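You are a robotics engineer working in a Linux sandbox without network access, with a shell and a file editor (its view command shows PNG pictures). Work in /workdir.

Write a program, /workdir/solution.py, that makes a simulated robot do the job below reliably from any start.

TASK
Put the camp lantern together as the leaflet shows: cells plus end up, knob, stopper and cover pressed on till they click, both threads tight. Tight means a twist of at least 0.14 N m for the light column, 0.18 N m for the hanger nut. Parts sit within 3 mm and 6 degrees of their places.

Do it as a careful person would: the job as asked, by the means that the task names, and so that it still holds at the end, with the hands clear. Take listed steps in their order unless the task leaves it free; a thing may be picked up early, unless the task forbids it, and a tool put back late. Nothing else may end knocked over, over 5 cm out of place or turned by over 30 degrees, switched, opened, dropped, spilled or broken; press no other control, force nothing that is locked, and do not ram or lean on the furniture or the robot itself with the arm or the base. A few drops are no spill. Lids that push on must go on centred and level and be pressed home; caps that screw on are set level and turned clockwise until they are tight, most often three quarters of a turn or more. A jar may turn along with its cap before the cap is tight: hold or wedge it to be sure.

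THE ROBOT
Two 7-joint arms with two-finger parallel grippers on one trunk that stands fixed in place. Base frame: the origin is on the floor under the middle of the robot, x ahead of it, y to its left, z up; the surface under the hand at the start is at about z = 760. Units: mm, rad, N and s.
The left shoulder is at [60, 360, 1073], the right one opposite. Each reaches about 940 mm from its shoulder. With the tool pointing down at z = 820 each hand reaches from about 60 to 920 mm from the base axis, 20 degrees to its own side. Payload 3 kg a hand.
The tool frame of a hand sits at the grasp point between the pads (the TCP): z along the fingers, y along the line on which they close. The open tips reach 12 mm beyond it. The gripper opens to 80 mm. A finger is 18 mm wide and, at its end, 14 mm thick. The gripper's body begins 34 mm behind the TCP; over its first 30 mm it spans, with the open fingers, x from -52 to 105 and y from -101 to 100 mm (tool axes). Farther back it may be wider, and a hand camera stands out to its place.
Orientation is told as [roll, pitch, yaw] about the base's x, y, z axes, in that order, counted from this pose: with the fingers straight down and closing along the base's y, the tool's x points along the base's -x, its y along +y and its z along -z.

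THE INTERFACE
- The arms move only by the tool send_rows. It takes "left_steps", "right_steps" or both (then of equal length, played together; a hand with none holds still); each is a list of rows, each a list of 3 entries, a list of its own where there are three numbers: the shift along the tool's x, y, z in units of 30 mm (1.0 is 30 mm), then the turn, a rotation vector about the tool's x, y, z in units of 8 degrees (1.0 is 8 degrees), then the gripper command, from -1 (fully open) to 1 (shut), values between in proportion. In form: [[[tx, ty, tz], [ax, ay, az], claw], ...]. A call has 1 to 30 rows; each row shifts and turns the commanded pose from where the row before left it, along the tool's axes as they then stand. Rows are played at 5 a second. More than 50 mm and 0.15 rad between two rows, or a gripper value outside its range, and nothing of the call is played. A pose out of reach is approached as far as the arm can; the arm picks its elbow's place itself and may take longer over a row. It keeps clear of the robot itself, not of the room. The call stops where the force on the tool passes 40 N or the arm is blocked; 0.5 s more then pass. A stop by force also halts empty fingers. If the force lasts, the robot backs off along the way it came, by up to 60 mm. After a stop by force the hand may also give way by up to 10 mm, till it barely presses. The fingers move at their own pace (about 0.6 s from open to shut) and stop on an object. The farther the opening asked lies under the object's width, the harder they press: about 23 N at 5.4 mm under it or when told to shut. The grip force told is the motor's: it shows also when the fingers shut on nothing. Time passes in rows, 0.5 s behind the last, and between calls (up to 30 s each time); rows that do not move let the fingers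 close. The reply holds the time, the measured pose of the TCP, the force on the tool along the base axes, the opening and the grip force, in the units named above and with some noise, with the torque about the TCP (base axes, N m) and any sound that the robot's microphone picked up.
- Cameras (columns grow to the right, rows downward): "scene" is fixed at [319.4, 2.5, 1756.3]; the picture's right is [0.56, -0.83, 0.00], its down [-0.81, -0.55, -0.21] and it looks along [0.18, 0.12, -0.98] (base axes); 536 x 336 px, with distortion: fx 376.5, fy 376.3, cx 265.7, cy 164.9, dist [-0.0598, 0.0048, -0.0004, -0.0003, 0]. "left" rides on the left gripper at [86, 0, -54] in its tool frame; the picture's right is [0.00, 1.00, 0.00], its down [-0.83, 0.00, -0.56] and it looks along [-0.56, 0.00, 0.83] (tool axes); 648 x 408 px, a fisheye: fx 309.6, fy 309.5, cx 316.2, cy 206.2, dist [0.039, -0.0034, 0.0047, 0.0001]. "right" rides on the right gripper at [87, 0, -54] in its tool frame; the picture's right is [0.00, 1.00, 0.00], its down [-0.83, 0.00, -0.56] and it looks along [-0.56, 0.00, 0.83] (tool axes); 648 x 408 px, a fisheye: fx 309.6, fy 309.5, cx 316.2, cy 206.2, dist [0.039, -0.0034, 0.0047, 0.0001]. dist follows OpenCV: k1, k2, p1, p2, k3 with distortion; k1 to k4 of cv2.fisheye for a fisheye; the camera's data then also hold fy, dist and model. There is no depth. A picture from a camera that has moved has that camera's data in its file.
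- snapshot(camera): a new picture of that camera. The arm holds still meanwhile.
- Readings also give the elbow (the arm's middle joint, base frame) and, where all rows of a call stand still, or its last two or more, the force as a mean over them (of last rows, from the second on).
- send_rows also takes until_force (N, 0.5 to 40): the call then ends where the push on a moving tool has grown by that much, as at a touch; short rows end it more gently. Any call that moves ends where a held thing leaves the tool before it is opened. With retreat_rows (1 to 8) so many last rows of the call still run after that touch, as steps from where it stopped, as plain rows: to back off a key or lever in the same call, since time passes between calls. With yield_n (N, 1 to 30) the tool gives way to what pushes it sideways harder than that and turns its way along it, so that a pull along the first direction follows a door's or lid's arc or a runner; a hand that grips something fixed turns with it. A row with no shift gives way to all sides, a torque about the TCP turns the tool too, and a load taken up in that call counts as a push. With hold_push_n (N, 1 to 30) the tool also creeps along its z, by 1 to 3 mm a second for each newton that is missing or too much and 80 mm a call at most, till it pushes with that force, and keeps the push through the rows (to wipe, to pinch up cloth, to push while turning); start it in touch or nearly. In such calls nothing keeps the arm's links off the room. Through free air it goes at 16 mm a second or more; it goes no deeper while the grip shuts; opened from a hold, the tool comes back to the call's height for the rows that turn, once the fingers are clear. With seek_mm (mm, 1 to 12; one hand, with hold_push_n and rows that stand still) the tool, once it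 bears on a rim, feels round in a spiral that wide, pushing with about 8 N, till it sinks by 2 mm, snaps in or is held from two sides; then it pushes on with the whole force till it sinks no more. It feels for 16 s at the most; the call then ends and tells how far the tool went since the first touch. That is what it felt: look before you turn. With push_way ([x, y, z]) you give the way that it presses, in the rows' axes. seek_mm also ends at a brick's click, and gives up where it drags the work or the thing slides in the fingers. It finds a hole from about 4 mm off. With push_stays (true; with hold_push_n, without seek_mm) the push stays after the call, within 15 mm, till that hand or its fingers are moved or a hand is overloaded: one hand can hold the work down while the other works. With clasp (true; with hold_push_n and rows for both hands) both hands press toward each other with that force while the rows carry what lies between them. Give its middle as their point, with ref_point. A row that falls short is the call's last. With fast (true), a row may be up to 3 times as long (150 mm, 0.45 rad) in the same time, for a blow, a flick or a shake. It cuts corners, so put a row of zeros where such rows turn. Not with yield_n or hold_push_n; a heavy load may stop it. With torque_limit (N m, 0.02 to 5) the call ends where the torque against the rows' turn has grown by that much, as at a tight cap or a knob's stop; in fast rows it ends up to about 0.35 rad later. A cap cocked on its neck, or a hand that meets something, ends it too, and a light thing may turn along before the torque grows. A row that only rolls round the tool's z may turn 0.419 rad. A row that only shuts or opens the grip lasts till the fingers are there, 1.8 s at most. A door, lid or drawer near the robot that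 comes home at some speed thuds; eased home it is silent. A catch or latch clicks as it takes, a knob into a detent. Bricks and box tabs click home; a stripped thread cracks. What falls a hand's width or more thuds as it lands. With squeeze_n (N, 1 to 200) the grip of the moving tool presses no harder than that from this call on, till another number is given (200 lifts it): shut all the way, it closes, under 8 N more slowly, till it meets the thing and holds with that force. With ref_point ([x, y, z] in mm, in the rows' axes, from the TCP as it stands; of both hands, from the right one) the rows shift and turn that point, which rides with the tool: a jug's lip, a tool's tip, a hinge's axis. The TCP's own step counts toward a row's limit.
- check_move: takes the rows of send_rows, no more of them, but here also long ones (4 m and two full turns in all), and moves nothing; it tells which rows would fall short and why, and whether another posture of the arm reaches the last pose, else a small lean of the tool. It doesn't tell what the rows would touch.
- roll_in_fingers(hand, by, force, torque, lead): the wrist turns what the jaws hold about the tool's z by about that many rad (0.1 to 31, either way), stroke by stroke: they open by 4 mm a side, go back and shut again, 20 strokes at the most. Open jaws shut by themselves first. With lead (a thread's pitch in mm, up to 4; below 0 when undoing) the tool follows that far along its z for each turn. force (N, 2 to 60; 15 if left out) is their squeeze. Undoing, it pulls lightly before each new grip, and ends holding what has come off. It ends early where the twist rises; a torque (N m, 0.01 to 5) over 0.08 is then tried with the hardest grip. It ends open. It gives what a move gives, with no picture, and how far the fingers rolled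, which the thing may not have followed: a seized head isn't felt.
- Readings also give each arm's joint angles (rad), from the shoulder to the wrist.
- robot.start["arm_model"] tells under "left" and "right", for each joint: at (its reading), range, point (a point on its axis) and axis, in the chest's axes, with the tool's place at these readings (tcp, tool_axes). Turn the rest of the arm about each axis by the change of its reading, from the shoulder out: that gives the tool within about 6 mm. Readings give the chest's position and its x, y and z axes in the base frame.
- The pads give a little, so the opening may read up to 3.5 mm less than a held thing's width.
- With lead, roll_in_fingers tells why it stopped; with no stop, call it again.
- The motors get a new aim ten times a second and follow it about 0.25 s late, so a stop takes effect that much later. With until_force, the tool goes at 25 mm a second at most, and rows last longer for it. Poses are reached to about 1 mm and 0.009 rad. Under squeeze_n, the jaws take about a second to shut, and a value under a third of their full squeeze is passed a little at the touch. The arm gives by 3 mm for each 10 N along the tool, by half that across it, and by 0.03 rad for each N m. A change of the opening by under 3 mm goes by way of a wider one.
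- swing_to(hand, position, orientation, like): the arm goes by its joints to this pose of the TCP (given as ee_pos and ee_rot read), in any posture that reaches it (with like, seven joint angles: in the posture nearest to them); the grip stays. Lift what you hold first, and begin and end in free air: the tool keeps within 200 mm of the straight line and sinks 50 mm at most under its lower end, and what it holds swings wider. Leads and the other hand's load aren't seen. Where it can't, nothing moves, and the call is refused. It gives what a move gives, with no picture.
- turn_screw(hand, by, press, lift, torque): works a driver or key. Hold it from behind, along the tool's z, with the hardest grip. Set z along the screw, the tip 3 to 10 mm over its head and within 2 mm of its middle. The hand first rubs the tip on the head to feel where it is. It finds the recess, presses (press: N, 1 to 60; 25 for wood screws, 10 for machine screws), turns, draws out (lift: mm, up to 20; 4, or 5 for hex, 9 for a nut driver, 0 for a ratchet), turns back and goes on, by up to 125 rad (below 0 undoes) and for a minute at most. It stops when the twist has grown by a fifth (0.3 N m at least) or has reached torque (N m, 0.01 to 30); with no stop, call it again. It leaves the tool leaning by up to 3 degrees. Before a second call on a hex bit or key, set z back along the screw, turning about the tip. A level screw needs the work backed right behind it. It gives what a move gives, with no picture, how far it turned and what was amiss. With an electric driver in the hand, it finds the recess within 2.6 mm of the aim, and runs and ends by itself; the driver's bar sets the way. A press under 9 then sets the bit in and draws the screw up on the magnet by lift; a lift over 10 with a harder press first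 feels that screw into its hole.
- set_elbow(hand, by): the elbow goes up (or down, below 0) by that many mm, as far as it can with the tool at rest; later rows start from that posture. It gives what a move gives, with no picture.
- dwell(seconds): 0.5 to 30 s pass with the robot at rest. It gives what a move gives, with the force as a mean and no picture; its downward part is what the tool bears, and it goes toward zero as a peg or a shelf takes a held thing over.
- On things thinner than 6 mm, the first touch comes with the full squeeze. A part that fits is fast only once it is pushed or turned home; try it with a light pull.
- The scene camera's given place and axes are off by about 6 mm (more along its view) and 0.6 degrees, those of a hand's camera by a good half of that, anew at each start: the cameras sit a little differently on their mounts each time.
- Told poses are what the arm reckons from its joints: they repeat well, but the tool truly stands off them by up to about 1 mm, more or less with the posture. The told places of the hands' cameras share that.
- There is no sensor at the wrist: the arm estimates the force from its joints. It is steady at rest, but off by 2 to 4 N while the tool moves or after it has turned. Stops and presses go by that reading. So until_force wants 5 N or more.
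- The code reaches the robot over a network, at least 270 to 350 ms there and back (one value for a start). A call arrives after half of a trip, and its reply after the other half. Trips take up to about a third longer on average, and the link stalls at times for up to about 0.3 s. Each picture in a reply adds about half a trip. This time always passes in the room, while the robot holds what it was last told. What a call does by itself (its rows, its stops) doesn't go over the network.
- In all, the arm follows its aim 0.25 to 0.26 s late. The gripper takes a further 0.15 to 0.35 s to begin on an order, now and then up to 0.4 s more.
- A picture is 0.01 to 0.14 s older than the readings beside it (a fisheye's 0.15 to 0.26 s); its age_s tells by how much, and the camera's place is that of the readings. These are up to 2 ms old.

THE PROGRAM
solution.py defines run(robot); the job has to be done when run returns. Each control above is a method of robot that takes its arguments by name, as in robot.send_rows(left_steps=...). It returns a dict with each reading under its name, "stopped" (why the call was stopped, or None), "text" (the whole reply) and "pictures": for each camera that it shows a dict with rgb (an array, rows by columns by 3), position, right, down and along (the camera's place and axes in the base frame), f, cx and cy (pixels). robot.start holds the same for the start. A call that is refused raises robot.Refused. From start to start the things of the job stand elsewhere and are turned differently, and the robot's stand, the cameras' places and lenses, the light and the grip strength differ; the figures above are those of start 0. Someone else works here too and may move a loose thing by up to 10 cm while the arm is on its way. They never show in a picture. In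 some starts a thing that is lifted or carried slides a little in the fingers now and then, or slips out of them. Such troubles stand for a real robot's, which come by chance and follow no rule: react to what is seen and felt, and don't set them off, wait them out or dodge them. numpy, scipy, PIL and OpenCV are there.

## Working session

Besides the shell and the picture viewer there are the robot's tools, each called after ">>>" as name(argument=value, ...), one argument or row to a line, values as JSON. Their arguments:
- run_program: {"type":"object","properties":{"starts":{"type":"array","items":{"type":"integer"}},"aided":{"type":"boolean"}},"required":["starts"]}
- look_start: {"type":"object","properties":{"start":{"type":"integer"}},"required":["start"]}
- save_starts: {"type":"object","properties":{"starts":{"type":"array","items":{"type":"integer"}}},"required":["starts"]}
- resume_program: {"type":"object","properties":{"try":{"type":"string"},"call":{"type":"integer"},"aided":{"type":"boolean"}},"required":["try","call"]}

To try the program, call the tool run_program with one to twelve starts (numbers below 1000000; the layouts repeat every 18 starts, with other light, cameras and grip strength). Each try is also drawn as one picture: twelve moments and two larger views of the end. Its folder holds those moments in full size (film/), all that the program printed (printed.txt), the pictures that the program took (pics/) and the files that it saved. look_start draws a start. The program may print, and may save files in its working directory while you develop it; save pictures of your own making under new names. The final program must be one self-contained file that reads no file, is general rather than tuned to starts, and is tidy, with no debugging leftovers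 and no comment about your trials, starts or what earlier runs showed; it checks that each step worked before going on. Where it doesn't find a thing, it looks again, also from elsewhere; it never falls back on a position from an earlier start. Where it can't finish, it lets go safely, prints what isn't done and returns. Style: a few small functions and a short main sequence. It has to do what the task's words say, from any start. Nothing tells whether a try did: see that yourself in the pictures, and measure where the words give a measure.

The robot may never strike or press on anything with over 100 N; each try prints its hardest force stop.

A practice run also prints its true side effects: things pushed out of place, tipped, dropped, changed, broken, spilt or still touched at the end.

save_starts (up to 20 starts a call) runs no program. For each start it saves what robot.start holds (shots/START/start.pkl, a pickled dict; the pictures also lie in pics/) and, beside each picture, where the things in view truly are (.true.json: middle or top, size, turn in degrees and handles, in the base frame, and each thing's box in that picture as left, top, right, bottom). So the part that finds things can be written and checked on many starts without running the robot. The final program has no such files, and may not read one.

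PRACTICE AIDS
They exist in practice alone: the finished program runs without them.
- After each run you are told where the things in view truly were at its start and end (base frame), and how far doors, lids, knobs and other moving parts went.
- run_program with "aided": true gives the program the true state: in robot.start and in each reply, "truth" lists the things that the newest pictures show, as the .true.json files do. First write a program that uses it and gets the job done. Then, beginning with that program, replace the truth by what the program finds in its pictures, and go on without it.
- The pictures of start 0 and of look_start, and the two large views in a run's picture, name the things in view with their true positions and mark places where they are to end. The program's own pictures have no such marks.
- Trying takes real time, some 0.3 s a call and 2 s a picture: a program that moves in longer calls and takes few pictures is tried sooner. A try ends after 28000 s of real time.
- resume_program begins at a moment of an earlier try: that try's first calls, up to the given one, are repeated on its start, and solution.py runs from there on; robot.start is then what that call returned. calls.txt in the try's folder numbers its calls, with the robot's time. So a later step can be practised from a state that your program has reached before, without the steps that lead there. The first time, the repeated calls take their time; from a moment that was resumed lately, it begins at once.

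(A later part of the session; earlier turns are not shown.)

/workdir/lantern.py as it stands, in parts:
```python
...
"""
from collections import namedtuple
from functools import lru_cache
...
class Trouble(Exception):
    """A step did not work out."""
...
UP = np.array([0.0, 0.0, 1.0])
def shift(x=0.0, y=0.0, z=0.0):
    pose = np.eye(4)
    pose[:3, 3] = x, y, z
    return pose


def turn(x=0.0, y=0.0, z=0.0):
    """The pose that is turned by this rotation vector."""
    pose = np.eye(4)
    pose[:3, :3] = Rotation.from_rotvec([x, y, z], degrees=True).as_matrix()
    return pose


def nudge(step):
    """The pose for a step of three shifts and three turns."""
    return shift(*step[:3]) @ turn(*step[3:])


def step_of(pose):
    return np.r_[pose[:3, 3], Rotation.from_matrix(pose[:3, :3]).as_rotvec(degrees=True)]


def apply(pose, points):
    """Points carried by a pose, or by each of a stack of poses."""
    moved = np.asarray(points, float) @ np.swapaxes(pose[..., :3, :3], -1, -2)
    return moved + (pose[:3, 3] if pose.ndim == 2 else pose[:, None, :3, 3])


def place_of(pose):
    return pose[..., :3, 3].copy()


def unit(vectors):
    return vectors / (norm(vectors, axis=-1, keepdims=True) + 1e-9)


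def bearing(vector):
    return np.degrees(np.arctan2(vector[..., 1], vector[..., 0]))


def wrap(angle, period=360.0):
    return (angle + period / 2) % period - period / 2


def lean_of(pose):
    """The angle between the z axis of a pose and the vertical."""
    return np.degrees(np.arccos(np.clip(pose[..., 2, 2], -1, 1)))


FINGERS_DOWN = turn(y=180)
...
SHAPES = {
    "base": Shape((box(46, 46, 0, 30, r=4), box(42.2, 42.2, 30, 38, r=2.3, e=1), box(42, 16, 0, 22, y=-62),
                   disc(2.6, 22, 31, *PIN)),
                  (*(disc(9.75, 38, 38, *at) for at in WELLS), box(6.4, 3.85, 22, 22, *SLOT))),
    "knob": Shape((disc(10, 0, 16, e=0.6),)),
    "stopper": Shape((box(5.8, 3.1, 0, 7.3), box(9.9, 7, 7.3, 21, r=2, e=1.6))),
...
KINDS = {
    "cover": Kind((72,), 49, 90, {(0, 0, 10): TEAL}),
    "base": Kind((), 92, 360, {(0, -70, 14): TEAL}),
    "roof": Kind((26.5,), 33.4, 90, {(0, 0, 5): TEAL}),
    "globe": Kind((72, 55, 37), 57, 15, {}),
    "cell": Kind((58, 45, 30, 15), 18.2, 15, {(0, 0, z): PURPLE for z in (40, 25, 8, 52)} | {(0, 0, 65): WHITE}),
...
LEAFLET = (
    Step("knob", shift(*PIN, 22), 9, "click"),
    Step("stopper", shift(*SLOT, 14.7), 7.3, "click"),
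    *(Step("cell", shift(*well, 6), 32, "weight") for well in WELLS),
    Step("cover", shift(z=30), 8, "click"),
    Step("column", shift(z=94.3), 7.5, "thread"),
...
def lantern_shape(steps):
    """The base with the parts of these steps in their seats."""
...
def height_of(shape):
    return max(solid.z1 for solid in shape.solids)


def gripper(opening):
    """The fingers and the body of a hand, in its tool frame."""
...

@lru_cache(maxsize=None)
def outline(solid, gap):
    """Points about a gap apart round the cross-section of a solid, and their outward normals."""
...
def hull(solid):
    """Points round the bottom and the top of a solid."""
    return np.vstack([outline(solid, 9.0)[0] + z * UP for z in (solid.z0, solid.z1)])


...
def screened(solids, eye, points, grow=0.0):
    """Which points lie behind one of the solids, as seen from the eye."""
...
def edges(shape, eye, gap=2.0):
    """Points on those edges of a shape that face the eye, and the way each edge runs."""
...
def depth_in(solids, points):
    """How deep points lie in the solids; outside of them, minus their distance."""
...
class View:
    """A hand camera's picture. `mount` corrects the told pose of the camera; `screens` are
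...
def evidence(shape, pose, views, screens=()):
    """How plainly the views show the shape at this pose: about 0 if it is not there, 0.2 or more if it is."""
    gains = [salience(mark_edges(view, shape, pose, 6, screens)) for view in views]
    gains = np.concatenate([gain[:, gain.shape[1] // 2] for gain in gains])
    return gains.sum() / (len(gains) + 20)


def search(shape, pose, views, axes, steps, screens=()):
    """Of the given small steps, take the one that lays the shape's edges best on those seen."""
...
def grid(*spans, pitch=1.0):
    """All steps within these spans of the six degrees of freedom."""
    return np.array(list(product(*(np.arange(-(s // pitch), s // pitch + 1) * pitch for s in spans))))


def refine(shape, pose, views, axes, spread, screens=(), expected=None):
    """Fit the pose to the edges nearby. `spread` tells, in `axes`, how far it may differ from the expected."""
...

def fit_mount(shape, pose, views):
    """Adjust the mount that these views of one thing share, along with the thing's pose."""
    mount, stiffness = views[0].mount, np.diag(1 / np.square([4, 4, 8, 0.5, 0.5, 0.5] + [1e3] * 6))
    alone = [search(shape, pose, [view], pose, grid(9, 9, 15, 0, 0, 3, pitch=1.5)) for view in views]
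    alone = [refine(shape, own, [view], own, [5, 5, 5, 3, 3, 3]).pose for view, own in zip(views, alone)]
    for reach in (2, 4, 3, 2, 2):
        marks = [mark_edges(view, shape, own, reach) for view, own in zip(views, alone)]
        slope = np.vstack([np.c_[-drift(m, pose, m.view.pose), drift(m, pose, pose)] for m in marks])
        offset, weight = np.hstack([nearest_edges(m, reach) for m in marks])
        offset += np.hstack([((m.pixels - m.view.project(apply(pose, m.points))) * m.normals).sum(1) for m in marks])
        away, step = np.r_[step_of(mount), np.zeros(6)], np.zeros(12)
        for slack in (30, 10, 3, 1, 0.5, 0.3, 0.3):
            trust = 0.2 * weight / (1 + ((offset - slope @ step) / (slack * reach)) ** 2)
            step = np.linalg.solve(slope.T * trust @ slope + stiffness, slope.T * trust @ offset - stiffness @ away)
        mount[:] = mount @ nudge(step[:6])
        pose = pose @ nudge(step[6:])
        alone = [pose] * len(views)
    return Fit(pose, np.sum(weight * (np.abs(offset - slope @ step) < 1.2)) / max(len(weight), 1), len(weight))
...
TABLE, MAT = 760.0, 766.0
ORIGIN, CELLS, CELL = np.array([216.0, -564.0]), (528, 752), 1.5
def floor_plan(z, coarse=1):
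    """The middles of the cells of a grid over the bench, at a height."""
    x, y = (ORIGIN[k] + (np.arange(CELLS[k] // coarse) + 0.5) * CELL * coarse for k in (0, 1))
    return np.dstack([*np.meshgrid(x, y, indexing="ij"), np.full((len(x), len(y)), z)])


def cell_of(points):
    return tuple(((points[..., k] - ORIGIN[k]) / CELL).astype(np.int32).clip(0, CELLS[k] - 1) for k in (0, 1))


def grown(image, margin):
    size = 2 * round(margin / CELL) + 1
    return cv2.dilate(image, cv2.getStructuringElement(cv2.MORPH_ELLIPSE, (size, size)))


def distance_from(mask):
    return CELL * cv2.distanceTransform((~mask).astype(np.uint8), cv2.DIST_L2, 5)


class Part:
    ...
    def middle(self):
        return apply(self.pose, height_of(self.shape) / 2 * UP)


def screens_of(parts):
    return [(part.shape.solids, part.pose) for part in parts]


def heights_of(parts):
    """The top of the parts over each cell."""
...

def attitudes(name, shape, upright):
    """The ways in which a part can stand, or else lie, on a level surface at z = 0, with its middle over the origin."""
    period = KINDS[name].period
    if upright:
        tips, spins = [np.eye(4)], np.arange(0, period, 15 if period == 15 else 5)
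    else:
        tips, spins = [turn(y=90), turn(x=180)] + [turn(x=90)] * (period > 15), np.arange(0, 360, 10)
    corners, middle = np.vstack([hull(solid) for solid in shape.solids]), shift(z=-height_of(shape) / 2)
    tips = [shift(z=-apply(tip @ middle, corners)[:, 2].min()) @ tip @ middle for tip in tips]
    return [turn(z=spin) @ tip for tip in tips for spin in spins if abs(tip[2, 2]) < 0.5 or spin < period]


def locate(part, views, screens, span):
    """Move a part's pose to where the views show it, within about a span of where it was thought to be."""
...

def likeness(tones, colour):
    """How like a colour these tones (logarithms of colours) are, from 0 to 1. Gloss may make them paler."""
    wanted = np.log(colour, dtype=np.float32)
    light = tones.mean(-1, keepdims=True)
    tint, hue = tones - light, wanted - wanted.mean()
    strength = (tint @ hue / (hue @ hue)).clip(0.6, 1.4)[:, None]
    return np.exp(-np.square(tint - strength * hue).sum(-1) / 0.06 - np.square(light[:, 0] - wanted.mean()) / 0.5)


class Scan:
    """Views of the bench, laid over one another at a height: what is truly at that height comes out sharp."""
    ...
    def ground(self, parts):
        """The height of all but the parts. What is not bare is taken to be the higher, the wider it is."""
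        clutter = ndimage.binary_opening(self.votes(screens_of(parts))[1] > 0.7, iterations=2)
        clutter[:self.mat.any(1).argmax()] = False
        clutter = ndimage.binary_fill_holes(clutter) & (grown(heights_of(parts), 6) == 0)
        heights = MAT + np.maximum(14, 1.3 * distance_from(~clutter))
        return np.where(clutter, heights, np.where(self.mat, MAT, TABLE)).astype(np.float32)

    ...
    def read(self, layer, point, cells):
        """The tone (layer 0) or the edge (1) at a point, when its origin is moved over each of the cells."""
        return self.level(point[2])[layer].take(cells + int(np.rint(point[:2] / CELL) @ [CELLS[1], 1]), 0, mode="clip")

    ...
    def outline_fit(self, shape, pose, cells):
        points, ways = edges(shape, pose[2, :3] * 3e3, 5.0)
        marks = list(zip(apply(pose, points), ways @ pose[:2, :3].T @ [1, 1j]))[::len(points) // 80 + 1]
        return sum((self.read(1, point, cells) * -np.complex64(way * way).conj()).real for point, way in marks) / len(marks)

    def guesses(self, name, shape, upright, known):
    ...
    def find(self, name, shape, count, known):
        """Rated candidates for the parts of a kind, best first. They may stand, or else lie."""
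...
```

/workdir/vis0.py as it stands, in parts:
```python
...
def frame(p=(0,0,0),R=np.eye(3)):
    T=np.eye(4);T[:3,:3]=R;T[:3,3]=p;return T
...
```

```bash
cd /workdir && python - <<'E'
import re
def sub(f,a,b):
    s=open(f).read();assert s.count(a)==1,(f,a,s.count(a));open(f,'w').write(s.replace(a,b))
sub('src/e_scan.py','''        points, ways = edges(shape, pose[2, :3] * 3e3, 5.0)
        marks = list(zip(apply(pose, points), ways @ pose[:2, :3].T @ [1, 1j]))[::len(points) // 80 + 1]
''','''        points, ways = edges(shape, pose[2, :3] * 3e3, 5.0)
        marks = [mark for mark in zip(apply(pose, points), ways @ pose[:2, :3].T @ [1, 1j]) if mark[0][2] < MAT + 105]
        marks = marks[::len(marks) // 80 + 1]
''')
sub('src/e_scan.py','''def likeness(tones''','''def straightened(shape, pose):
    """A lean too small to come from standing on the mat's edge is taken for none."""
    if np.tan(np.radians(min(lean_of(pose), 45))) > 0.75 * (MAT - TABLE) / max(2 * solid.a for solid in shape.solids):
        return pose
    half = height_of(shape) / 2
    return shift(*apply(pose, half * UP)) @ turn(z=bearing(pose[:2, 0])) @ shift(z=-half)


def likeness(tones''')
sub('src/e_scan.py','''        return apply(self.pose, height_of(self.shape) / 2 * UP)
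''','''        return apply(self.pose, height_of(self.shape) / 2 * UP)

    @property
    def upright(self):
        return lean_of(self.pose) < 30
''')
sub('src/b_shapes.py','''@lru_cache(maxsize=None)
def hand_points''','''def hull_of(shape):
    return np.vstack([hull(solid) for solid in shape.solids + shape.bulk])


@lru_cache(maxsize=None)
def hand_points''')
sub('src/e_scan.py','''    corners, middle = np.vstack([hull(solid) for solid in shape.solids]), shift(z=-height_of(shape) / 2)
    tips = [shift(z=-apply(tip @ middle, corners)[:, 2].min()) @ tip @ middle for tip in tips]
''','''    tips = [resting(shape, tip) for tip in tips]
''')
sub('src/e_scan.py','''def attitudes(name''','''def resting(shape, tip):
    """The pose of a shape, tipped this way, that rests on z = 0 with its middle over the origin."""
    pose = tip @ shift(z=-height_of(shape) / 2)
    return shift(z=-apply(pose, hull_of(shape._replace(bulk=())))[:, 2].min()) @ pose


def attitudes(name''')
sub('src/e_scan.py','''    """The ways in which a part can stand, or else lie, on a level surface at z = 0, with its middle over the origin."""''','''    """The ways in which a part can stand, or else lie, on a level surface."""''')
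sub('src/c_view.py','''def fit_mount(''','''def refit(shape, pose, views, axes, spread, steps, screens=()):
    """Refine a pose, unless one of the steps leads to a clearly better fit."""
    near = refine(shape, pose, views, axes, spread, screens)
    far = refine(shape, search(shape, pose, views, axes, steps, screens), views, axes, spread, screens)
    return far if far.support > near.support + 0.06 else near


def fit_mount(''')
E
cat > src/d_arm.py <<'E'
# ---------------------------------------------------------------- the arms

FULL_GRIP = 200


class Arm:
    """An arm with its hand and its camera. `part` is what it holds, `held` the pose of that in the tool frame."""

    def __init__(self, robot, side, sounds):
        self.robot, self.side, self.sounds, self.sign = robot, side, sounds, {"left": 1, "right": -1}[side]
        self.shoulder = np.array([60.0, 360.0 * self.sign, 1073.0])
        self.rest = shift(330, 560 * self.sign, 1100) @ FINGERS_DOWN
        self.mount, self.calibrated, self.failed = np.eye(4), False, []
        self.claw, self.part, self.held = -1.0, None, None
        self.note(robot.start)

    def note(self, reply):
        def reading(name):
            return reply[f"{self.side}_{name}"]
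        angles = Rotation.from_euler("xyz", reading("ee_rot")).as_rotvec(degrees=True)
        self.pose = shift(*reading("ee_pos")) @ turn(*angles) @ FINGERS_DOWN
        self.width, self.push, self.twist = reading("width"), reading("ft_force")[2], reading("ft_torque")[2]
        self.halted = bool(reply["stopped"]) or "out of reach" in reply["text"]
        self.sounds += re.findall("snap|pop", str(reply.get("heard")))

    def easy_heading(self, place):
        """The heading of the tool at which the wrist is in the middle of its range."""
        return bearing(place - self.shoulder) - 45 * self.sign

    def roll(self, pose):
        """How far the wrist is turned from the middle of its range."""
        return wrap(heading_of(pose) - self.easy_heading(place_of(pose)))

    def split(self, pose):
        """A pose as six numbers that can be blended: place, lean, and heading within the wrist's range."""
        lean = unit(np.cross(-UP, pose[:3, 2])) * lean_of(pose @ FINGERS_DOWN)
        return np.r_[place_of(pose), lean[:2], self.easy_heading(place_of(pose)) + self.roll(pose)]

    def strain(self, pose):
        """How near a pose is to the limits of arm and wrist: 0 is easy, 1 is out of reach."""
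        x, y, z = (inv(pose) @ np.r_[self.shoulder, 1]).T[:3]
        stretch = np.hypot(np.hypot(x, y) - 88, z + 207)
        across = -self.sign * pose[..., 1, 3] / 380
        return np.max([(stretch - 600) / 112, (abs(self.roll(pose)) - 90) / 60, across], 0).clip(0)

    def effort(self, *poses):
        """The cost of reaching all these poses: more near one that has failed, infinite out of reach."""
        strain = np.max([self.strain(pose) for pose in poses], 0)
        misses = sum(norm((poses[0] - failed)[..., :3, :] * [60, 60, 60, 1], axis=(-2, -1)) < 30 for failed in self.failed)
        return np.where(strain < 0.93, 4 * strain ** 3 + 5 * misses, np.inf)

    def path(self, start, goal, stride):
        """The poses on the way to a goal, a row apart."""
        first, way = self.split(start), self.split(goal) - self.split(start)
        count = int(max(norm(way[:3]) / stride, (norm(way[3:5]) + abs(way[5])) / 8.4)) + 1
        blends = first + np.outer(np.arange(1, count + 1) / count, way)
        return [shift(*blend[:3]) @ turn(*blend[3:5]) @ turn(z=blend[5]) @ FINGERS_DOWN for blend in blends]

    def play(self, steps, **options):
        """Play steps in the tool frame as rows, in as many calls as it takes. False if they were stopped."""
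        rows = [[(step[:3] / 30).tolist(), (step[3:] / 8).tolist(), self.claw] for step in steps]
        for first in range(0, len(rows), 30):
            try:
                self.note(self.robot.send_rows(**{self.side + "_steps": rows[first:first + 30]}, **options))
            except self.robot.Refused as refusal:
                raise Trouble(f"a move was refused: {refusal}") from refusal
            if self.part and self.claw > 0.9 and self.width < 0.55 * KINDS[self.part.name].width - 2:
                name, self.part = self.part.name, None
                raise Trouble(f"the {name} is not in the fingers")
            if self.halted:
                return False
        return True

    def feel(self, goal, force, stride=5.0):
        """Move toward a goal till the push grows by a force. True if it got there untouched."""
        poses = [self.pose] + self.path(self.pose, goal, stride)
        return self.play([step_of(inv(here) @ there) for here, there in zip(poses, poses[1:])], until_force=force)

    def move(self, *goals, stride=48.0):
        """Move through free air."""
        poses = [self.pose]
        for goal in goals:
            poses += self.path(poses[-1], goal, stride)
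        if not self.play([step_of(inv(here) @ there) for here, there in zip(poses, poses[1:])]):
            self.failed.append(goals[-1])
            raise Trouble(f"the {self.side} hand was stopped on its way")

    def rise(self, height, stride=30.0):
        self.move(shift(z=height) @ self.pose, stride=stride)

    def spin(self, angle, pace=23.5):
        """Turn clockwise about the tool's own axis, by so many degrees a row."""
        count = int(abs(angle) / pace) + 1
        self.play([np.array([0, 0, 0, 0, 0, angle / count])] * count)

    def stand(self, count=1, **options):
        self.play([np.zeros(6)] * count, **options)

    def open(self, width):
        self.claw = 1 - min(width, 80) / 40
        self.stand()

    def shut(self, force=FULL_GRIP):
        self.claw = 1.0
        self.stand(3, squeeze_n=force)

    def look(self):
        picture = self.robot.snapshot(camera=self.side)["pictures"][self.side]
        return View(picture, self.mount, [(gripper(self.width), self.pose)])


def heading_of(tool):
    m = tool @ FINGERS_DOWN
    return np.degrees(np.arctan2(m[..., 1, 0] - m[..., 0, 1], m[..., 0, 0] + m[..., 1, 1]))


def sight(point, heading, pitch, distance):
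    """The pose of the tool from which its camera looks at a point."""
    return shift(*point) @ turn(z=heading) @ turn(y=pitch) @ FINGERS_DOWN @ shift(0.56 * distance - 86, 0, 54 - 0.83 * distance)
E
cat > src/f_plan.py <<'E'
# ---------------------------------------------------------------- choosing the moves

# The part, the arm, the tool's pose in the part's frame, the pose that the part is to get, and how awkward it all is.
Plan = namedtuple("Plan", "part arm grip goal cost")
NO_PLAN = Plan(None, None, None, None, np.inf)
MOST_LEAN = 50


class Relief:
    """The height of everything on the bench."""

    def __init__(self, ground, parts):
        heights = np.maximum(ground, heights_of(parts))
        self.grown = {margin: grown(heights, margin) for margin in (2, 7, 18)}

    def rise(self, poses, points, margin):
        """How far points, carried by each of the poses, would have to rise to clear all within a margin."""
        points = apply(poses, points)
        return (self.grown[margin][cell_of(points)] - points[..., 2]).max(-1)

    def crowding(self, poses, opening):
        """How tight a place each of these poses is for the hand: infinite where it does not fit."""
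        cost = np.where(lean_of(poses @ FINGERS_DOWN) < MOST_LEAN, 0.0, np.inf)
        for margin, room, weight in ((2, 0.4, 1e9), (7, 5, 0.2), (18, 10, 0.05)):
            fits = cost < 1e3
            cost[fits] += weight * (self.rise(poses[fits], hand_points(opening), margin) + room).clip(0, 12)
        return np.where(cost < 1e3, cost, np.inf)


def opening_for(name):
    return KINDS[name].width + (8 if name in ("knob", "stopper") else 11)


@lru_cache(maxsize=None)
def grips_of(name, upright):
    """Poses of the tool at which it can hold a part, in the part's frame, and how awkward each is."""
    kind, options = KINDS[name], []
    tilts = (0, 10, 20, 30, 40, 48) if upright else (30, 40, 48, 60, 75, 90, 105, 120, 135, 150, 180)
    for (rank, height), tilt, side in product(enumerate(kind.grips[:1 if upright else None]), tilts, (1, -1)):
        for back in ((3.5, 7) if tilt else (0,)) if upright else (0, 5, 8, 11, 14):
            grip = shift(z=height) @ turn(y=side * tilt) @ FINGERS_DOWN @ shift(z=-back)
            points = apply(grip, hand_points(opening_for(name)))
            if (side > 0 or tilt % 180) and depth_in(SHAPES[name].solids + SHAPES[name].bulk, points).max() < -1.5:
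                spins = range(0, 360, 15 if upright and name != "stopper" else 90)
                cost = (tilt / 15) ** 1.5 * upright + back / 7 + rank / 4
                options += [(turn(z=spin) @ grip, cost) for spin in spins]
                if upright:
                    break
    return tuple(map(np.array, zip(*options)))


def hover_pose(name, tool, lift):
    """From where the hand's camera sees both a held part and its place: a wide part is held aside."""
    hover = shift(z=lift) @ tool
    hover[..., :2, 3] -= 70 * unit(tool[..., :2, 0]) * (name in ("cover", "roof"))
    return hover


def choose_plan(bench, part, goals, lift, most_tilt=180):
    """The least awkward way to take a part and bring it to one of the goals, coming from so high above."""
    relief, opening = bench.relief(but=part), opening_for(part.name)
    grips, costs = grips_of(part.name, part.upright)
    usable = (lean_of(grips @ FINGERS_DOWN) < most_tilt + 1) & (abs((part.pose @ grips)[:, 2, 1]) < 0.3)
    grips, tools = grips[usable], part.pose @ grips[usable]
    costs = costs[usable] + relief.crowding(tools, opening)
    options = [(cost + 0.6 * (arm is not bench.working), arm, grip) for arm in bench.arms
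               for grip, cost in zip(grips, costs + arm.effort(tools, shift(z=70) @ tools))]
    best, unsteady = NO_PLAN, np.where(lean_of(goals) < 45, lean_of(goals) / 6, 0)
    for cost, arm, grip in sorted(options, key=lambda option: option[0]):
        if cost >= best.cost - 0.5:
            break
        tools = goals @ grip
        total = cost + unsteady + arm.effort(tools, hover_pose(part.name, tools, lift))
        total[total < best.cost] += relief.crowding(tools[total < best.cost], opening)
        if total.min() < best.cost:
            best = Plan(part, arm, grip, goals[total.argmin()], total.min())
    return best


def lift_for(bench, step):
    """How far above its seat a part is clear of the lantern."""
    return height_of(bench.lantern.shape) + 15 - step.seat[2, 3]


def plan_fitting(bench, step):
    """The best way to take a part for a step straight to its seat."""
    seats = np.array([bench.lantern.pose @ step.seat @ turn(z=spin) for spin in range(0, 360, KINDS[step.name].period)])
    parts = [part for part in bench.loose if part.name == step.name and (part.upright or part.name == "rod")]
    plans = [choose_plan(bench, part, seats, lift_for(bench, step), 0 if step.hold == "thread" else 180) for part in parts]
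    return min([NO_PLAN, *plans], key=lambda plan: plan.cost)


def free_spots(bench, part, shunned):
    """A few bare places on the mat for a part, well away from other things and from the shunned points."""
    things = (np.maximum(bench.ground, heights_of(bench.parts(but=part))) > MAT + 1) | bench.racks
    radius = norm(apply(part.pose, hull_of(part.shape))[:, :2] - part.middle[:2], axis=1).max()
    places, spots = floor_plan(MAT), []
    score = distance_from(things).clip(0, 70 + radius)
    score -= sum((170 - norm(places[..., :2] - point[:2], axis=2)).clip(0) for point in shunned) / 2
    score[distance_from(things | ~bench.mat) < radius + 15] = -np.inf
    while len(spots) < 4 and np.isfinite(score.max()):
        spots.append(places.reshape(-1, 3)[score.argmax()])
        score[norm(places - spots[-1], axis=2) < 70] = -np.inf
    return spots


def plans_aside(bench, part, shunned):
    """Ways to stand a part on a free spot, and for a fallen one also ways to lay it there."""
    tips = [np.eye(4)]
    if not part.upright and height_of(part.shape) < 30:
        tips += [turn(*lean) for lean in ((12, 0), (-12, 0), (0, 12), (0, -12))]
    groups = [[turn(z=spin) @ resting(part.shape, tip) for tip in tips for spin in range(0, 360, 45)]]
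    if not part.upright:
        groups += [[pose] for pose in attitudes(part.name, part.shape, False)[::9] if lean_of(pose) < 135]
    spots = free_spots(bench, part, shunned)
    plans = [choose_plan(bench, part, np.array([shift(*spot) @ pose for spot in spots for pose in group]), 60)
             for group in groups if spots]
    return [plan for plan in plans if plan.arm]


def look_ahead(bench, step, depth):
    """The first move of the cheapest way to a step, with up to `depth` things set elsewhere before it."""
    wanted = [part for part in bench.loose if part.name == step.name]
    best = plan_fitting(bench, step)
    best = best._replace(cost=min(best.cost, 40 if any(part.upright for part in wanted) else 80))
    busy = [place_of(bench.lantern.pose @ step.seat)] + [part.middle for part in wanted]
    for part in bench.loose if depth else ():
        if min(norm((part.middle - point)[:2]) for point in busy) < 130 + part.shape.solids[0].a:
            for aside in plans_aside(bench, part, [point for point in busy if norm(point - part.middle) > 1]):
                cost, pose = aside.cost / 2 + (7 if part.name == "rod" else 4), part.pose
                if cost < best.cost:
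                    part.pose = straightened(part.shape, aside.goal)
                    cost += look_ahead(bench, step, depth - 1).cost
                    part.pose = pose
                    best = aside._replace(cost=cost) if cost < best.cost else best
    return best


def next_move(bench, step):
    """The plan for a step, or for a move that makes way for it."""
    if not any(part.name == step.name for part in bench.loose):
        raise Trouble(f"no {step.name} is in sight")
    for depth in range(3):
        plan = look_ahead(bench, step, depth)
        if plan.cost < 9 + 15 * depth:
            break
    if not plan.arm:
        raise Trouble(f"there is no way to fit the {step.name}")
    return plan


# The tool's pose in the base's frame, with the edges of both fingertips sunk into the two wells of one side.
HOOKS = [turn(z=side) @ shift(-24.5, 0, 34.5) @ turn(y=-25) @ shift(9, 0, 12) @ turn(z=flip) @ FINGERS_DOWN
         for side in range(0, 360, 90) for flip in (0, 180)]
HOOK_OPENING = 27.5


def site_cost(bench, pose):
    """How awkward the work will be with the base at this pose."""
    relief = Relief(bench.ground, [Part("base", bench.lantern.shape, pose), *bench.loose])
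    cost = sum(max(0, 125 - norm((part.middle - place_of(pose))[:2])) / 15 for part in bench.loose if part.name == "rod")
    for step in LEAFLET[:2]:
        grips, costs = grips_of(step.name, True)
        tools = pose @ step.seat @ grips
        costs = costs + relief.crowding(tools, opening_for(step.name))
        cost += min(12, *((costs + arm.effort(tools)).min() for arm in bench.arms))
    top = place_of(pose) + 250 * UP
    return cost + min(30, *(3 * arm.effort(shift(*top) @ turn(z=arm.easy_heading(top)) @ FINGERS_DOWN) for arm in bench.arms))


def plan_drawing(bench):
    """A way to draw the base over bare mat to a place where the work is much easier, if there is one."""
    base, bottom = bench.lantern, hull_of(bench.lantern.shape) * [1, 1, 0]
    things = (np.maximum(bench.ground, heights_of(bench.loose)) > MAT + 1) | bench.racks
    room, relief = distance_from(things), bench.relief(but=base)
    needed = min(room[cell_of(apply(base.pose, bottom))].min() - 2, 12)
    best = NO_PLAN._replace(cost=site_cost(bench, base.pose) - 3)
    for x, y, spin in product((-50, -90, -130), (0, -35, 35), (0, -25, 25)):
        way = np.array([shift(x * share, y * share) @ base.pose @ turn(z=spin * share) for share in np.linspace(0, 1, 9)])
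        clear = room[cell_of(apply(way, bottom))].min(1)
        if clear.min() >= needed and clear[-1] > 12 and bench.mat[cell_of(apply(way[-1], bottom))].all():
            site = site_cost(bench, way[-1]) + abs(y) / 70 + abs(spin) / 30
            for hook, arm in product(HOOKS, bench.arms) if site < best.cost else ():
                slant = abs(wrap(bearing(-(way @ hook)[:, :2, 2]) - bearing(np.array([x, y])))).max()
                cost = site + (arm.effort(way @ hook) + relief.crowding(way @ hook, HOOK_OPENING)).max() / 2 + slant / 45
                if slant < 55 and np.ptp(arm.roll(way @ hook)) < 90 and cost < best.cost:
                    best = Plan(base, arm, hook, way[-1], cost)
    return best
E
cat > src/g_bench.py <<'E'
# ---------------------------------------------------------------- the bench

class Bench:
    """The arms, and what is known of the things before them."""

    def __init__(self, robot):
        self.sounds, self.working = [], None
        self.arms = [Arm(robot, side, self.sounds) for side in ("left", "right")]
        self.ground, self.mat, self.racks = np.full(CELLS, MAT + 110, np.float32), None, None
        self.lantern, self.loose, self.done = None, [], 0
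        self.surveys, self.ghosts = 0, []

    def parts(self, but=None):
        return [part for part in (self.lantern, *self.loose) if part not in (None, but)]

    def relief(self, but=None):
        return Relief(self.ground, self.parts(but))


def fly(bench, arm, goal):
    """Go to a pose over the top of all that is on the way."""
    points = hand_points(round(arm.width))
    if arm.part:
        points = np.vstack([points, apply(arm.held, hull_of(arm.part.shape))])
    way = np.array([arm.pose] + arm.path(arm.pose, goal, 36))
    floor = way[:, 2, 3] + bench.relief(but=arm.part).rise(way, points, 18) + 25
    heights = np.maximum(way[:, 2, 3], ndimage.maximum_filter1d(floor, 3))
    way[:, 2, 3] = np.minimum(np.maximum.accumulate(heights), np.maximum.accumulate(heights[::-1])[::-1])
    arm.move(way[0], *way, way[-1], goal)


def travel(bench, arm, goal):
    """Go to a pose, with the other arm out of the way."""
    for other in bench.arms:
        if other is not arm and norm(place_of(other.pose) - place_of(other.rest)) > 20:
            fly(bench, other, other.rest)
    bench.working = arm
    fly(bench, arm, goal)


def peek(bench, arm, point, headings, pitch=0, distance=190, subject=None):
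    """Look at a point from one of the headings, as nearly as reach and room allow."""
    options = list(product(enumerate(headings), (0, -12, -24, -36, 15)))
    poses = np.array([sight(point, heading, pitch + more, distance) for (_, heading), more in options])
    lifts = (bench.relief().rise(poses, hand_points(80), 18) + 25).clip(0)
    poses[:, 2, 3] += lifts
    costs = arm.effort(poses) / 2 + lifts / 80 + [rank / 4 + abs(more) / 30 for (rank, _), more in options]
    for k, eye in enumerate(apply(poses, [[86, 0, -54]])[:, 0]) if subject else ():
        corners = apply(subject.pose, hull_of(subject.shape))[::3]
        costs[k] += 3 * np.any([screened(solids, apply(inv(pose), eye), apply(inv(pose), corners))
                                for solids, pose in screens_of(bench.parts(but=subject))], 0).mean()
    if not np.isfinite(costs.min()):
        return []
    arm.claw = -1.0
    travel(bench, arm, poses[costs.argmin()])
    return [arm.look()]


def calibrate(bench, arm, part, views):
    """Find how the camera sits on its mount, from views all round a large part."""
    point, close = apply(part.pose, part.shape.solids[0].z1 * UP), []
    for heading, pitch in ((100, 0), (35, 25), (-30, -5), (-100, 15)):
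        heading = arm.easy_heading(point) + heading * arm.sign
        close += peek(bench, arm, point, (heading, heading - 20, heading + 20), pitch, 200)
    if len(close) < 3 or fit_mount(part.shape, part.pose, close + views).support < 0.6:
        arm.mount[:] = np.eye(4)
        raise Trouble(f"the {arm.side} camera could not be calibrated on the {part.name}")
    arm.calibrated = True


def take_stock(bench, views, names):
    """Find the lantern and the loose parts of these kinds. True if none is missing."""
    scan, parts, complete = Scan(views), [], True
    for name in names:
        count = sum(step.name == name for step in LEAFLET[bench.done:]) + (name == "base")
        shape = lantern_shape(LEAFLET[:bench.done]) if name == "base" else SHAPES[name]
        found = [(rating - 0.1 * sum(ghost.name == name and norm(ghost.middle - part.middle) < 10 for ghost in bench.ghosts), part)
                 for rating, part in (scan.find(name, shape, count, parts) if count else ())]
        parts += [part for _, part in sorted(found, key=lambda entry: -entry[0])[:count]]
        complete &= len(found) >= count
    for part in parts:
        part.pose = straightened(part.shape, part.pose)
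    bench.lantern = next((part for part in parts if part.name == "base"), None)
    bench.loose = [part for part in parts if part is not bench.lantern]
    bench.mat = scan.mat
    if "rod" in names:
        slim = [part for part in parts if part.name in ("cell", "rod")]
        bench.racks = grown(heights_of(slim), 12) > 0 if bench.racks is None else bench.racks
        bench.ground = scan.ground(parts)
    return complete


def sweep(bench, arm):
    """Views of an arm's half of the bench, each time from other places."""
    x, y, heading = ((0, 0, 0), (70, 40, 25), (-60, 70, -25), (40, -50, 0))[bench.surveys % 4]
    spots = [(690, 300), (690, 60), (460, 60), (460, 300)]
    return [view for ahead, aside in spots
            for view in peek(bench, arm, (ahead + x, 30 + arm.sign * (aside + y), MAT), (heading * arm.sign, 0), 12, 340)]


def survey(bench):
    """Look over the whole bench and find everything; look again from elsewhere while something is missing."""
    views = []
    for _ in range(3):
        for arm in sorted(bench.arms, key=lambda arm: arm is not bench.working):
            views += sweep(bench, arm)
        bench.surveys += 1
        if not all(arm.calibrated for arm in bench.arms):
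            take_stock(bench, views, ("cover", "base", "roof"))
            for arm in bench.arms[::-1]:
                if not arm.calibrated and bench.parts():
                    part = min(bench.parts(), key=lambda part: norm(part.middle - [520, 300 * arm.sign, MAT]) + 400 * (part is bench.lantern))
                    calibrate(bench, arm, part, [view for view in views if view.mount is arm.mount])
        if take_stock(bench, views, KINDS):
            break
    if not bench.lantern:
        raise Trouble("the lantern's base is not in sight")


def measure(bench, part, views):
    """Fit a loose part to close views of it."""
    screens = screens_of(bench.parts(but=part))
    pose = straightened(part.shape, locate(part, views, screens, 7.5))
    middle = shift(*apply(pose, height_of(part.shape) / 2 * UP))
    pose = refine(part.shape, pose, views, middle, [3, 3, 3, 1, 1, 3], screens).pose
    if evidence(part.shape, pose, views, screens) < 0.12:
        bench.ghosts.append(part)
        raise Trouble(f"the {part.name} is not where it was seen")
    part.pose = pose @ turn(z=-step_of(inv(part.pose) @ pose)[5] * (KINDS[part.name].period == 15))


def track(bench, views, screens=()):
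    """Fit the lantern to close views of it. It may have been pushed or turned a little."""
    lantern, fits = bench.lantern, []
    screens = [*screens, *screens_of(part for part in bench.loose if part is not bench.working.part)]
    for spin in (0, -8, 8, -16, 16, -24, -32, -40, -48):
        pose = lantern.pose @ turn(z=spin)
        fits.append(refit(lantern.shape, pose, views, pose, [3, 3, 1, 0.4, 0.4, 3], grid(7.5, 7.5, 3, 0, 0, 4.5, pitch=1.5), screens))
        if fits[-1].support > 0.6:
            break
    best = max(fits, key=lambda fit: fit.support)
    if best.support < 0.45:
        raise Trouble("the lantern is not where it was seen")
    lantern.pose = best.pose


def check_hold(bench, arm, view):
    """Measure how the held part sits in the fingers. It may have slid or swung."""
    pose = arm.pose @ arm.held
    axes, across = arm.pose.copy(), arm.pose[:3, 1]
    axes[:3, 2] = unit(pose[:3, 2] - across * (across @ pose[:3, 2]))
    axes[:3, 0] = np.cross(across, axes[:3, 2])
    spin = 3 if arm.part.name in ("cover", "roof") else 0.5
    fit = refit(arm.part.shape, pose, [view], axes, [1, 0.3, 0.8, 0.4, 2, spin], grid(4, 0, 9, 0, 8, spin))
    arm.held = inv(arm.pose) @ fit.pose
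    return [(arm.part.shape.solids, fit.pose)]
E
cat > src/h_work.py <<'E'
# ---------------------------------------------------------------- the work

THREAD_TRAVEL, THREAD_TURN = 4.2, 1090
# The twist that counts as tight (N m), and the grip (N) at which the fingers slip at well over that twist.
TIGHT = {"column": (0.14, 21), "nut": (0.18, 19)}
# Where a part is tried, across its guide, when it lands on the rim.
TRIES = ((0, 0), (0, 0), (1.1, 0), (-1.1, 0), (0, 1.1), (0, -1.1), (2.2, 0), (-2.2, 0), (1.3, 1.3), (-1.3, -1.3), (1.3, -1.3), (-1.3, 1.3))


def take(bench, plan):
    """Look at a part from two sides, grip it and lift it. False if the look shows that the plan must change."""
    arm, part, opening = plan.arm, plan.part, opening_for(plan.part.name)
    tool = part.pose @ plan.grip
    side = -np.sign(arm.roll(tool) or 1)
    views = peek(bench, arm, part.middle, heading_of(tool) + side * np.array([65, -65, 95, -95, 40, -40]), subject=part)
    height = max(bench.relief().rise(tool, hand_points(width), 18) for width in (80, 10)) + 20
    travel(bench, arm, shift(z=height) @ tool)
    measure(bench, part, views + [arm.look()])
    tool = part.pose @ plan.grip
    if not np.isfinite(bench.relief(but=part).crowding(tool[None], opening)[0] + arm.effort(tool)):
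        return False
    arm.claw = 1 - opening / 40
    arm.move(shift(z=height - 8) @ tool)
    arm.move(shift(z=height - 12) @ tool)
    if not arm.feel(tool, 9) and arm.pose[2, 3] > tool[2, 3] + 3:
        arm.failed.append(tool)
        raise Trouble(f"the hand met something on its way to the {part.name}")
    arm.part = part
    arm.shut()
    arm.held = nudge(step_of(inv(arm.pose) @ tool) * [1, 0, 1, 0, 1, 0]) @ inv(plan.grip)
    arm.rise(24, stride=8)
    return True


def offset(arm, seat):
    """Where the held part is, seen from its seat."""
    return place_of(inv(seat) @ arm.pose @ arm.held)


def line_up(arm, seat, height):
    """Bring the held part to rest just so high over its seat."""
    for more in (2, 1, 0.5, 0):
        arm.move(seat @ shift(z=height + more) @ inv(arm.held), stride=10)
        if norm(offset(arm, seat)[:2]) < 0.3:
            break


def enter(arm, seat, guide, depth, on_rim=lambda seat: seat):
    """Lower the held part into its guide, down to a depth over its seat. On the rim, try again a little aside."""
    for count, (x, y) in enumerate(TRIES):
        aside = x * unit(arm.pose[:3, 0] * [1, 1, 0]) + y * arm.pose[:3, 1]
        aim = shift(*aside) @ seat
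        line_up(arm, aim, guide + 1.5)
        for force in (5, 8):
            if arm.feel(aim @ shift(z=depth) @ inv(arm.held), force, stride=4) or offset(arm, aim)[2] < max(depth, 0) + 1.8:
                return aim
            if offset(arm, aim)[2] > guide - 2.5:
                break
        arm.rise(guide + 5 - offset(arm, aim)[2], stride=8)
        seat = on_rim(seat) if count == 0 else seat
    arm.failed.append(seat @ inv(arm.held))
    raise Trouble(f"the {arm.part.name} does not go in")


def click(bench, arm, step=1.5):
    """Press till the catch is heard, then ease off to a light push."""
    for _ in range(10):
        if bench.sounds[-1:] == ["snap"] or arm.push > 18:
            break
        arm.rise(-step)
    arm.rise(0.3 * (arm.push - 3))
    return bench.sounds[-1:] == ["snap"]


def stored_twist(arm, name):
    """Let go, and tell by how much the twist on the wrist falls with that."""
    def mean():
        return np.mean([(arm.stand(), arm.twist)[1] for _ in range(6)])
    gripping = mean()
    arm.open(opening_for(name))
    return gripping - mean()


def screw(bench, arm, name, seat):
    """Run a thread down with a grip so light that it slips at the end, then twist it tight, slowly."""
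    needed, force = TIGHT[name]
    grip, turned = inv(arm.held)[2, 3], 0

    def regrip(roll, squeeze):
        arm.open(opening_for(name))
        arm.spin(arm.roll(arm.pose) - roll)
        place = apply(seat, (grip + THREAD_TRAVEL * max(0, 1 - turned / THREAD_TURN)) * UP)
        arm.move(shift(*place - place_of(arm.pose)) @ arm.pose)
        arm.shut(squeeze)

    arm.shut(4)
    arm.rise(THREAD_TRAVEL - 1 - offset(arm, seat)[2], stride=1)
    arm.part = None
    for goal in THREAD_TURN + np.array([120, 600, 1100]):
        while turned < goal:
            if turned:
                regrip(130, 5.5)
            stroke = arm.roll(arm.pose) + 130
            arm.spin(stroke)
            turned += stroke
        regrip(35, force)
        arm.spin(70, pace=4)
        if stored_twist(arm, name) > 0.6 * needed:
            break
    else:
        print(f"The {name} did not feel tight.")
    if bench.sounds[-1] == "pop":
        arm.shut()
        arm.rise(6, stride=2)
        click(bench, arm, 1)


def let_go(bench, arm, part):
    """Open the fingers, rise clear and look back at the part."""
    arm.part = None
    arm.open(opening_for(part.name))
    clear = bench.relief().rise(arm.pose, hand_points(80), 18) + 30
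    arm.move(shift(z=15) @ arm.pose, stride=8)
    arm.rise(max(clear, 70) - 15)
    arm.open(80)
    return arm.look()


def fit(bench, arm, step, goal):
    """Bring the held part to its seat, fasten it, let go and check that it is home."""
    part, lantern, place, views = arm.part, bench.lantern, inv(bench.lantern.pose) @ goal, []

    def sight_in(_=None):
        views.append(arm.look())
        views[-1].screens += check_hold(bench, arm, views[-1])
        track(bench, views[-2:])
        return lantern.pose @ place

    lift = lift_for(bench, step)
    travel(bench, arm, hover_pose(part.name, goal @ inv(arm.held), lift))
    seat = sight_in()
    arm.move(seat @ shift(z=lift) @ inv(arm.held), stride=25)
    arm.feel(seat @ shift(z=step.guide + 5) @ inv(arm.held), 9)
    if step.hold == "click":
        bench.sounds.append("loose")
    seat = enter(arm, sight_in(), step.guide, {"click": 0.5, "weight": -1.2, "thread": THREAD_TRAVEL + 0.8}[step.hold], sight_in)
    if step.hold == "click" and not click(bench, arm):
        raise Trouble(f"the {part.name} does not click")
    if step.hold == "thread":
        screw(bench, arm, part.name, lantern.pose @ place)
    part.pose = lantern.pose @ place
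    view = let_go(bench, arm, part)
    bench.loose.remove(part)
    track(bench, [view], screens_of([part]))
    seat, screens = lantern.pose @ place, screens_of(bench.parts())
    steps = np.outer(np.arange(-2, step.guide + 3, 0.5), [0, 0, 1, 0, 0, 0])
    part.pose = refit(part.shape, seat, [view], seat, [0.5, 0.5, 2, 0.5, 0.5, 1], steps, screens).pose
    if evidence(part.shape, part.pose, [view], screens) < 0.08:
        raise Trouble(f"the {part.name} is not in its place")
    if (inv(seat) @ part.pose)[2, 3] > 2.5 or (step.hold == "click" and bench.sounds[-1] != "snap"):
        print(f"The {part.name} is not home.")
        bench.loose.append(part)
        return
    bench.done += 1
    lantern.shape = lantern_shape(LEAFLET[:bench.done])


def set_down(bench, arm, goal):
    """Set the held part down at a pose on the bench."""
    part = arm.part
    travel(bench, arm, shift(z=45) @ goal @ inv(arm.held))
    check_hold(bench, arm, arm.look())
    arm.move(shift(z=20) @ goal @ inv(arm.held), stride=15)
    arm.feel(shift(z=-4) @ goal @ inv(arm.held), 5, stride=3)
    part.pose = straightened(part.shape, arm.pose @ arm.held)
    return let_go(bench, arm, part)


def draw_base(bench, plan):
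    """Set the fingertips into two wells of the base and draw it to a better place."""
    arm, base = plan.arm, bench.lantern
    views = peek(bench, arm, base.middle, arm.easy_heading(base.middle) + np.array([0, 30, -30]), -12, 220)
    travel(bench, arm, shift(z=70) @ base.pose @ plan.grip)
    base.pose = locate(base, views + [arm.look()], screens_of(bench.loose), 7.5)
    track(bench, views + [arm.look()])
    arm.open(HOOK_OPENING)
    arm.held = inv(plan.grip)
    arm.move(shift(z=12) @ base.pose @ plan.grip, stride=25)
    line_up(arm, base.pose, 5)
    arm.feel(base.pose @ plan.grip, 6, stride=2)
    arm.feel(shift(*plan.goal[:2, 3], base.pose[2, 3]) @ turn(z=bearing(plan.goal[:2, 0])) @ plan.grip, 18)
    base.pose = straightened(base.shape, arm.pose @ arm.held)
    arm.rise(80)
    arm.open(80)
    views = [arm.look()]
    base.pose[2, 3] = MAT
    track(bench, views)
E
cat > src/i_main.py <<'E'
# ---------------------------------------------------------------- the job

def advance(bench):
    """Make one move toward the next step of the leaflet."""
    step = LEAFLET[bench.done]
    plan = next_move(bench, step)
    if not take(bench, plan):
        return
    if norm(place_of(plan.goal) - place_of(bench.lantern.pose @ step.seat)) < 1:
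        fit(bench, plan.arm, step, plan.goal)
    else:
        measure(bench, plan.part, [set_down(bench, plan.arm, plan.goal)])


def back_off(bench):
    """Put back what a hand holds, and lift both hands clear."""
    for arm in bench.arms:
        with suppress(Trouble):
            if arm.part:
                set_down(bench, arm, arm.part.pose)
        with suppress(Trouble):
            if arm.part:
                arm.feel(shift(z=-300) @ arm.pose, 6)
            arm.part = None
            arm.open(arm.width + 8)
            fly(bench, arm, arm.rest)


def run(robot):
    bench, troubles, known = Bench(robot), 0, False
    for _ in range(3 * len(LEAFLET)):
        try:
            if not known:
                survey(bench)
                known = True
                if bench.done == 0 and troubles < 3 and (plan := plan_drawing(bench)).arm:
                    draw_base(bench, plan)
            advance(bench)
        except Trouble as trouble:
            print(f"Trouble: {trouble}.")
            troubles, known = troubles + 1, False
            back_off(bench)
        if bench.done == len(LEAFLET) or troubles > 7:
            break
    back_off(bench)
    left = [step.name for step in LEAFLET[bench.done:]]
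    print("Not done: " + ", ".join(left) if left else "The lantern is put together.")
E
sed -i 's/^from collections import namedtuple/import re\nfrom collections import namedtuple\nfrom contextlib import suppress/' src/a_head.py; cat build.sh; ./build.sh; python -c "import lantern"; wc -l lantern.py
cat >> dev.py <<'E'
def fake_bench(s):
    b=Bench(FakeRobot);b.lantern,b.loose,b.ground,b.mat=found(s)
    b.racks=grown(heights_of([p for p in b.loose if p.name in('cell','rod')]),12)>0
    return b
E
cat > t2.py <<'E'
from dev import *
import time
for s in map(int,sys.argv[1:]):
    b=fake_bench(s);t0=time.time();o=[];P=b.lantern.pose
    c0=site_cost(b,P);p=plan_drawing(b)
    o.append(f'site {c0:.0f}')
    if p.arm: o.append(f'DRAW {p.arm.side[0]} {(p.goal-P)[:2,3].round()} {wrap(bearing(p.goal[:2,0])-bearing(P[:2,0])):.0f} ->{p.cost:.0f} roll {p.arm.roll(P@p.grip):.0f} ({time.time()-t0:.0f}s)');b.lantern.pose=p.goal
    for _ in range(30):
        if b.done==16: break
        step=LEAFLET[b.done]
        try: plan=next_move(b,step)
        except Trouble as e:
            o.append(step.name.upper()+'!');b.loose.remove([q for q in b.loose if q.name==step.name][0]);b.done+=1;b.lantern.shape=lantern_shape(LEAFLET[:b.done]);continue
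        t=lean_of(plan.grip@FINGERS_DOWN);b.working=plan.arm
        if norm(place_of(plan.goal)-place_of(b.lantern.pose@step.seat))<1:
            b.loose.remove(plan.part);b.done+=1;b.lantern.shape=lantern_shape(LEAFLET[:b.done])
            if t>1 or plan.cost>6: o.append(f'{step.name}:{plan.arm.side[0]}{t:.0f}({plan.cost:.0f})')
        else:
            o.append(f'[{plan.part.name}->{plan.goal[:2,3].round()} lean {lean_of(plan.goal):.0f} {plan.arm.side[0]}{t:.0f}({plan.cost:.0f})]');plan.part.pose=straightened(plan.part.shape,plan.goal)
    print(s-18,place_of(P)[:2].round(),round(bearing(P[:2,0])),' '.join(o),'%.0fs'%(time.time()-t0),flush=True)
E
export OMP_NUM_THREADS=1; (timeout 550 python t2.py $(seq 18 26) > o1.txt 2>&1 & timeout 550 python t2.py $(seq 27 35) > o2.txt 2>&1; wait); cat o1.txt o2.txt
```

```text
#!/bin/bash
cd /workdir; cat src/[a-z]_*.py | sed -e :a -e '/^\n*$/{$d;N;ba' -e '}' > lantern.py
1348 lantern.py
Traceback (most recent call last):
  File "/workdir/t2.py", line 10, in <module>
    step=LEAFLET[b.done]
         ~~~~~~~^^^^^^^^
IndexError: tuple index out of range
Traceback (most recent call last):
  File "/workdir/t2.py", line 10, in <module>
    step=LEAFLET[b.done]
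         ~~~~~~~^^^^^^^^
IndexError: tuple index out of range
```

```bash
cd /workdir && sed -i 's/b.done==16/b.done==len(LEAFLET)/' t2.py; export OMP_NUM_THREADS=1; (timeout 550 python t2.py $(seq 18 26) > o1.txt 2>&1 & timeout 550 python t2.py $(seq 27 35) > o2.txt 2>&1; wait); cat o1.txt o2.txt; wc -l src/*
```

```text
0 [528.  55.] 82 site 11 knob:r20(6) [column->[ 355. -193.] lean 0 r0(14)] stopper:l30(10) 2s
1 [677.  52.] 117 site 6 knob:l10(3) rod:r20(3) rod:r20(4) 1s
2 [758. -30.] 88 site 18 DRAW l [-90. -35.] 25 ->6 roll -107 (0s) knob:r20(5) [globe->[ 565. -328.] lean 0 r0(10)] stopper:r10(6) cell:l10(2) cell:l10(2) rod:r10(2) 1s
3 [599. 111.] 8 site 5 knob:r10(2) [cell->[ 452. -104.] lean 90 l90(11)] [cell->[ 419. -104.] lean 0 l48(6)] 4s
4 [679. 102.] 85 site 7 knob:l10(4) rod:l10(2) 1s
5 [782. -53.] 159 site 50 DRAW r [-90.   0.] 25 ->6 roll 90 (0s) knob:r10(3) [stopper->[ 679. -184.] lean 0 r20(10)] cell:l10(2) cell:l10(2) rod:r10(2) rod:r10(2) 2s
6 [666. 107.] 73 site 20 DRAW l [-50.  35.] -25 ->6 roll 51 (0s) knob:l10(2) stopper:l10(5) rod:l10(3) 1s
7 [603. 108.] -172 site 7 knob:l10(2) stopper:l10(4) 1s
8 [572.  32.] 6 site 6 stopper:r10(5) 1s
9 [707. -16.] -37 site 6 knob:r10(2) [stopper->[445. -10.] lean 0 r20(9)] cell:l10(2) globe:l10(2) rod:r20(3) 2s
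10 [708.  -3.] -91 site 6 knob:l10(2) stopper:l10(5) cell:l10(1) globe:r10(1) rod:r20(3) 1s
11 [751.  66.] -66 site 9 DRAW l [-50.   0.] 0 ->4 roll -87 (0s) knob:l10(2) rod:l20(4) rod:r20(5) roof:r10(2) 1s
12 [825. -43.] -5 site 46 DRAW r [-130.    0.] 0 ->6 roll 107 (0s) knob:r10(3) stopper:r10(5) cell:l10(3) rod:r10(2) 1s
13 [657.  30.] -99 site 5 knob:l10(3) rod:r10(2) 1s
14 [616.  -4.] 79 site 13 DRAW r [-50.  35.] -25 ->5 roll 90 (0s) knob:r10(3) stopper:r10(7) 1s
15 [617.  22.] 76 site 8 DRAW r [-50.  35.] 0 ->5 roll 85 (0s) knob:r10(2) [cell->[538. 288.] lean 90 l75(11)] [cell->[418.  -5.] lean 0 l48(6)] 3s
16 [652.   0.] -90 site 5 knob:l10(2) stopper:r20(6) rod:r10(2) 1s
17 [678.  68.] -67 site 4 knob:l10(2) [globe->[586. 256.] lean 0 l0(7)] rod:l10(3) rod:l10(3) 1s
   81 src/a_head.py
  193 src/b_shapes.py
  154 src/c_view.py
  119 src/d_arm.py
  213 src/e_scan.py
  188 src/f_plan.py
  156 src/g_bench.py
  197 src/h_work.py
   47 src/i_main.py
 1348 total
```

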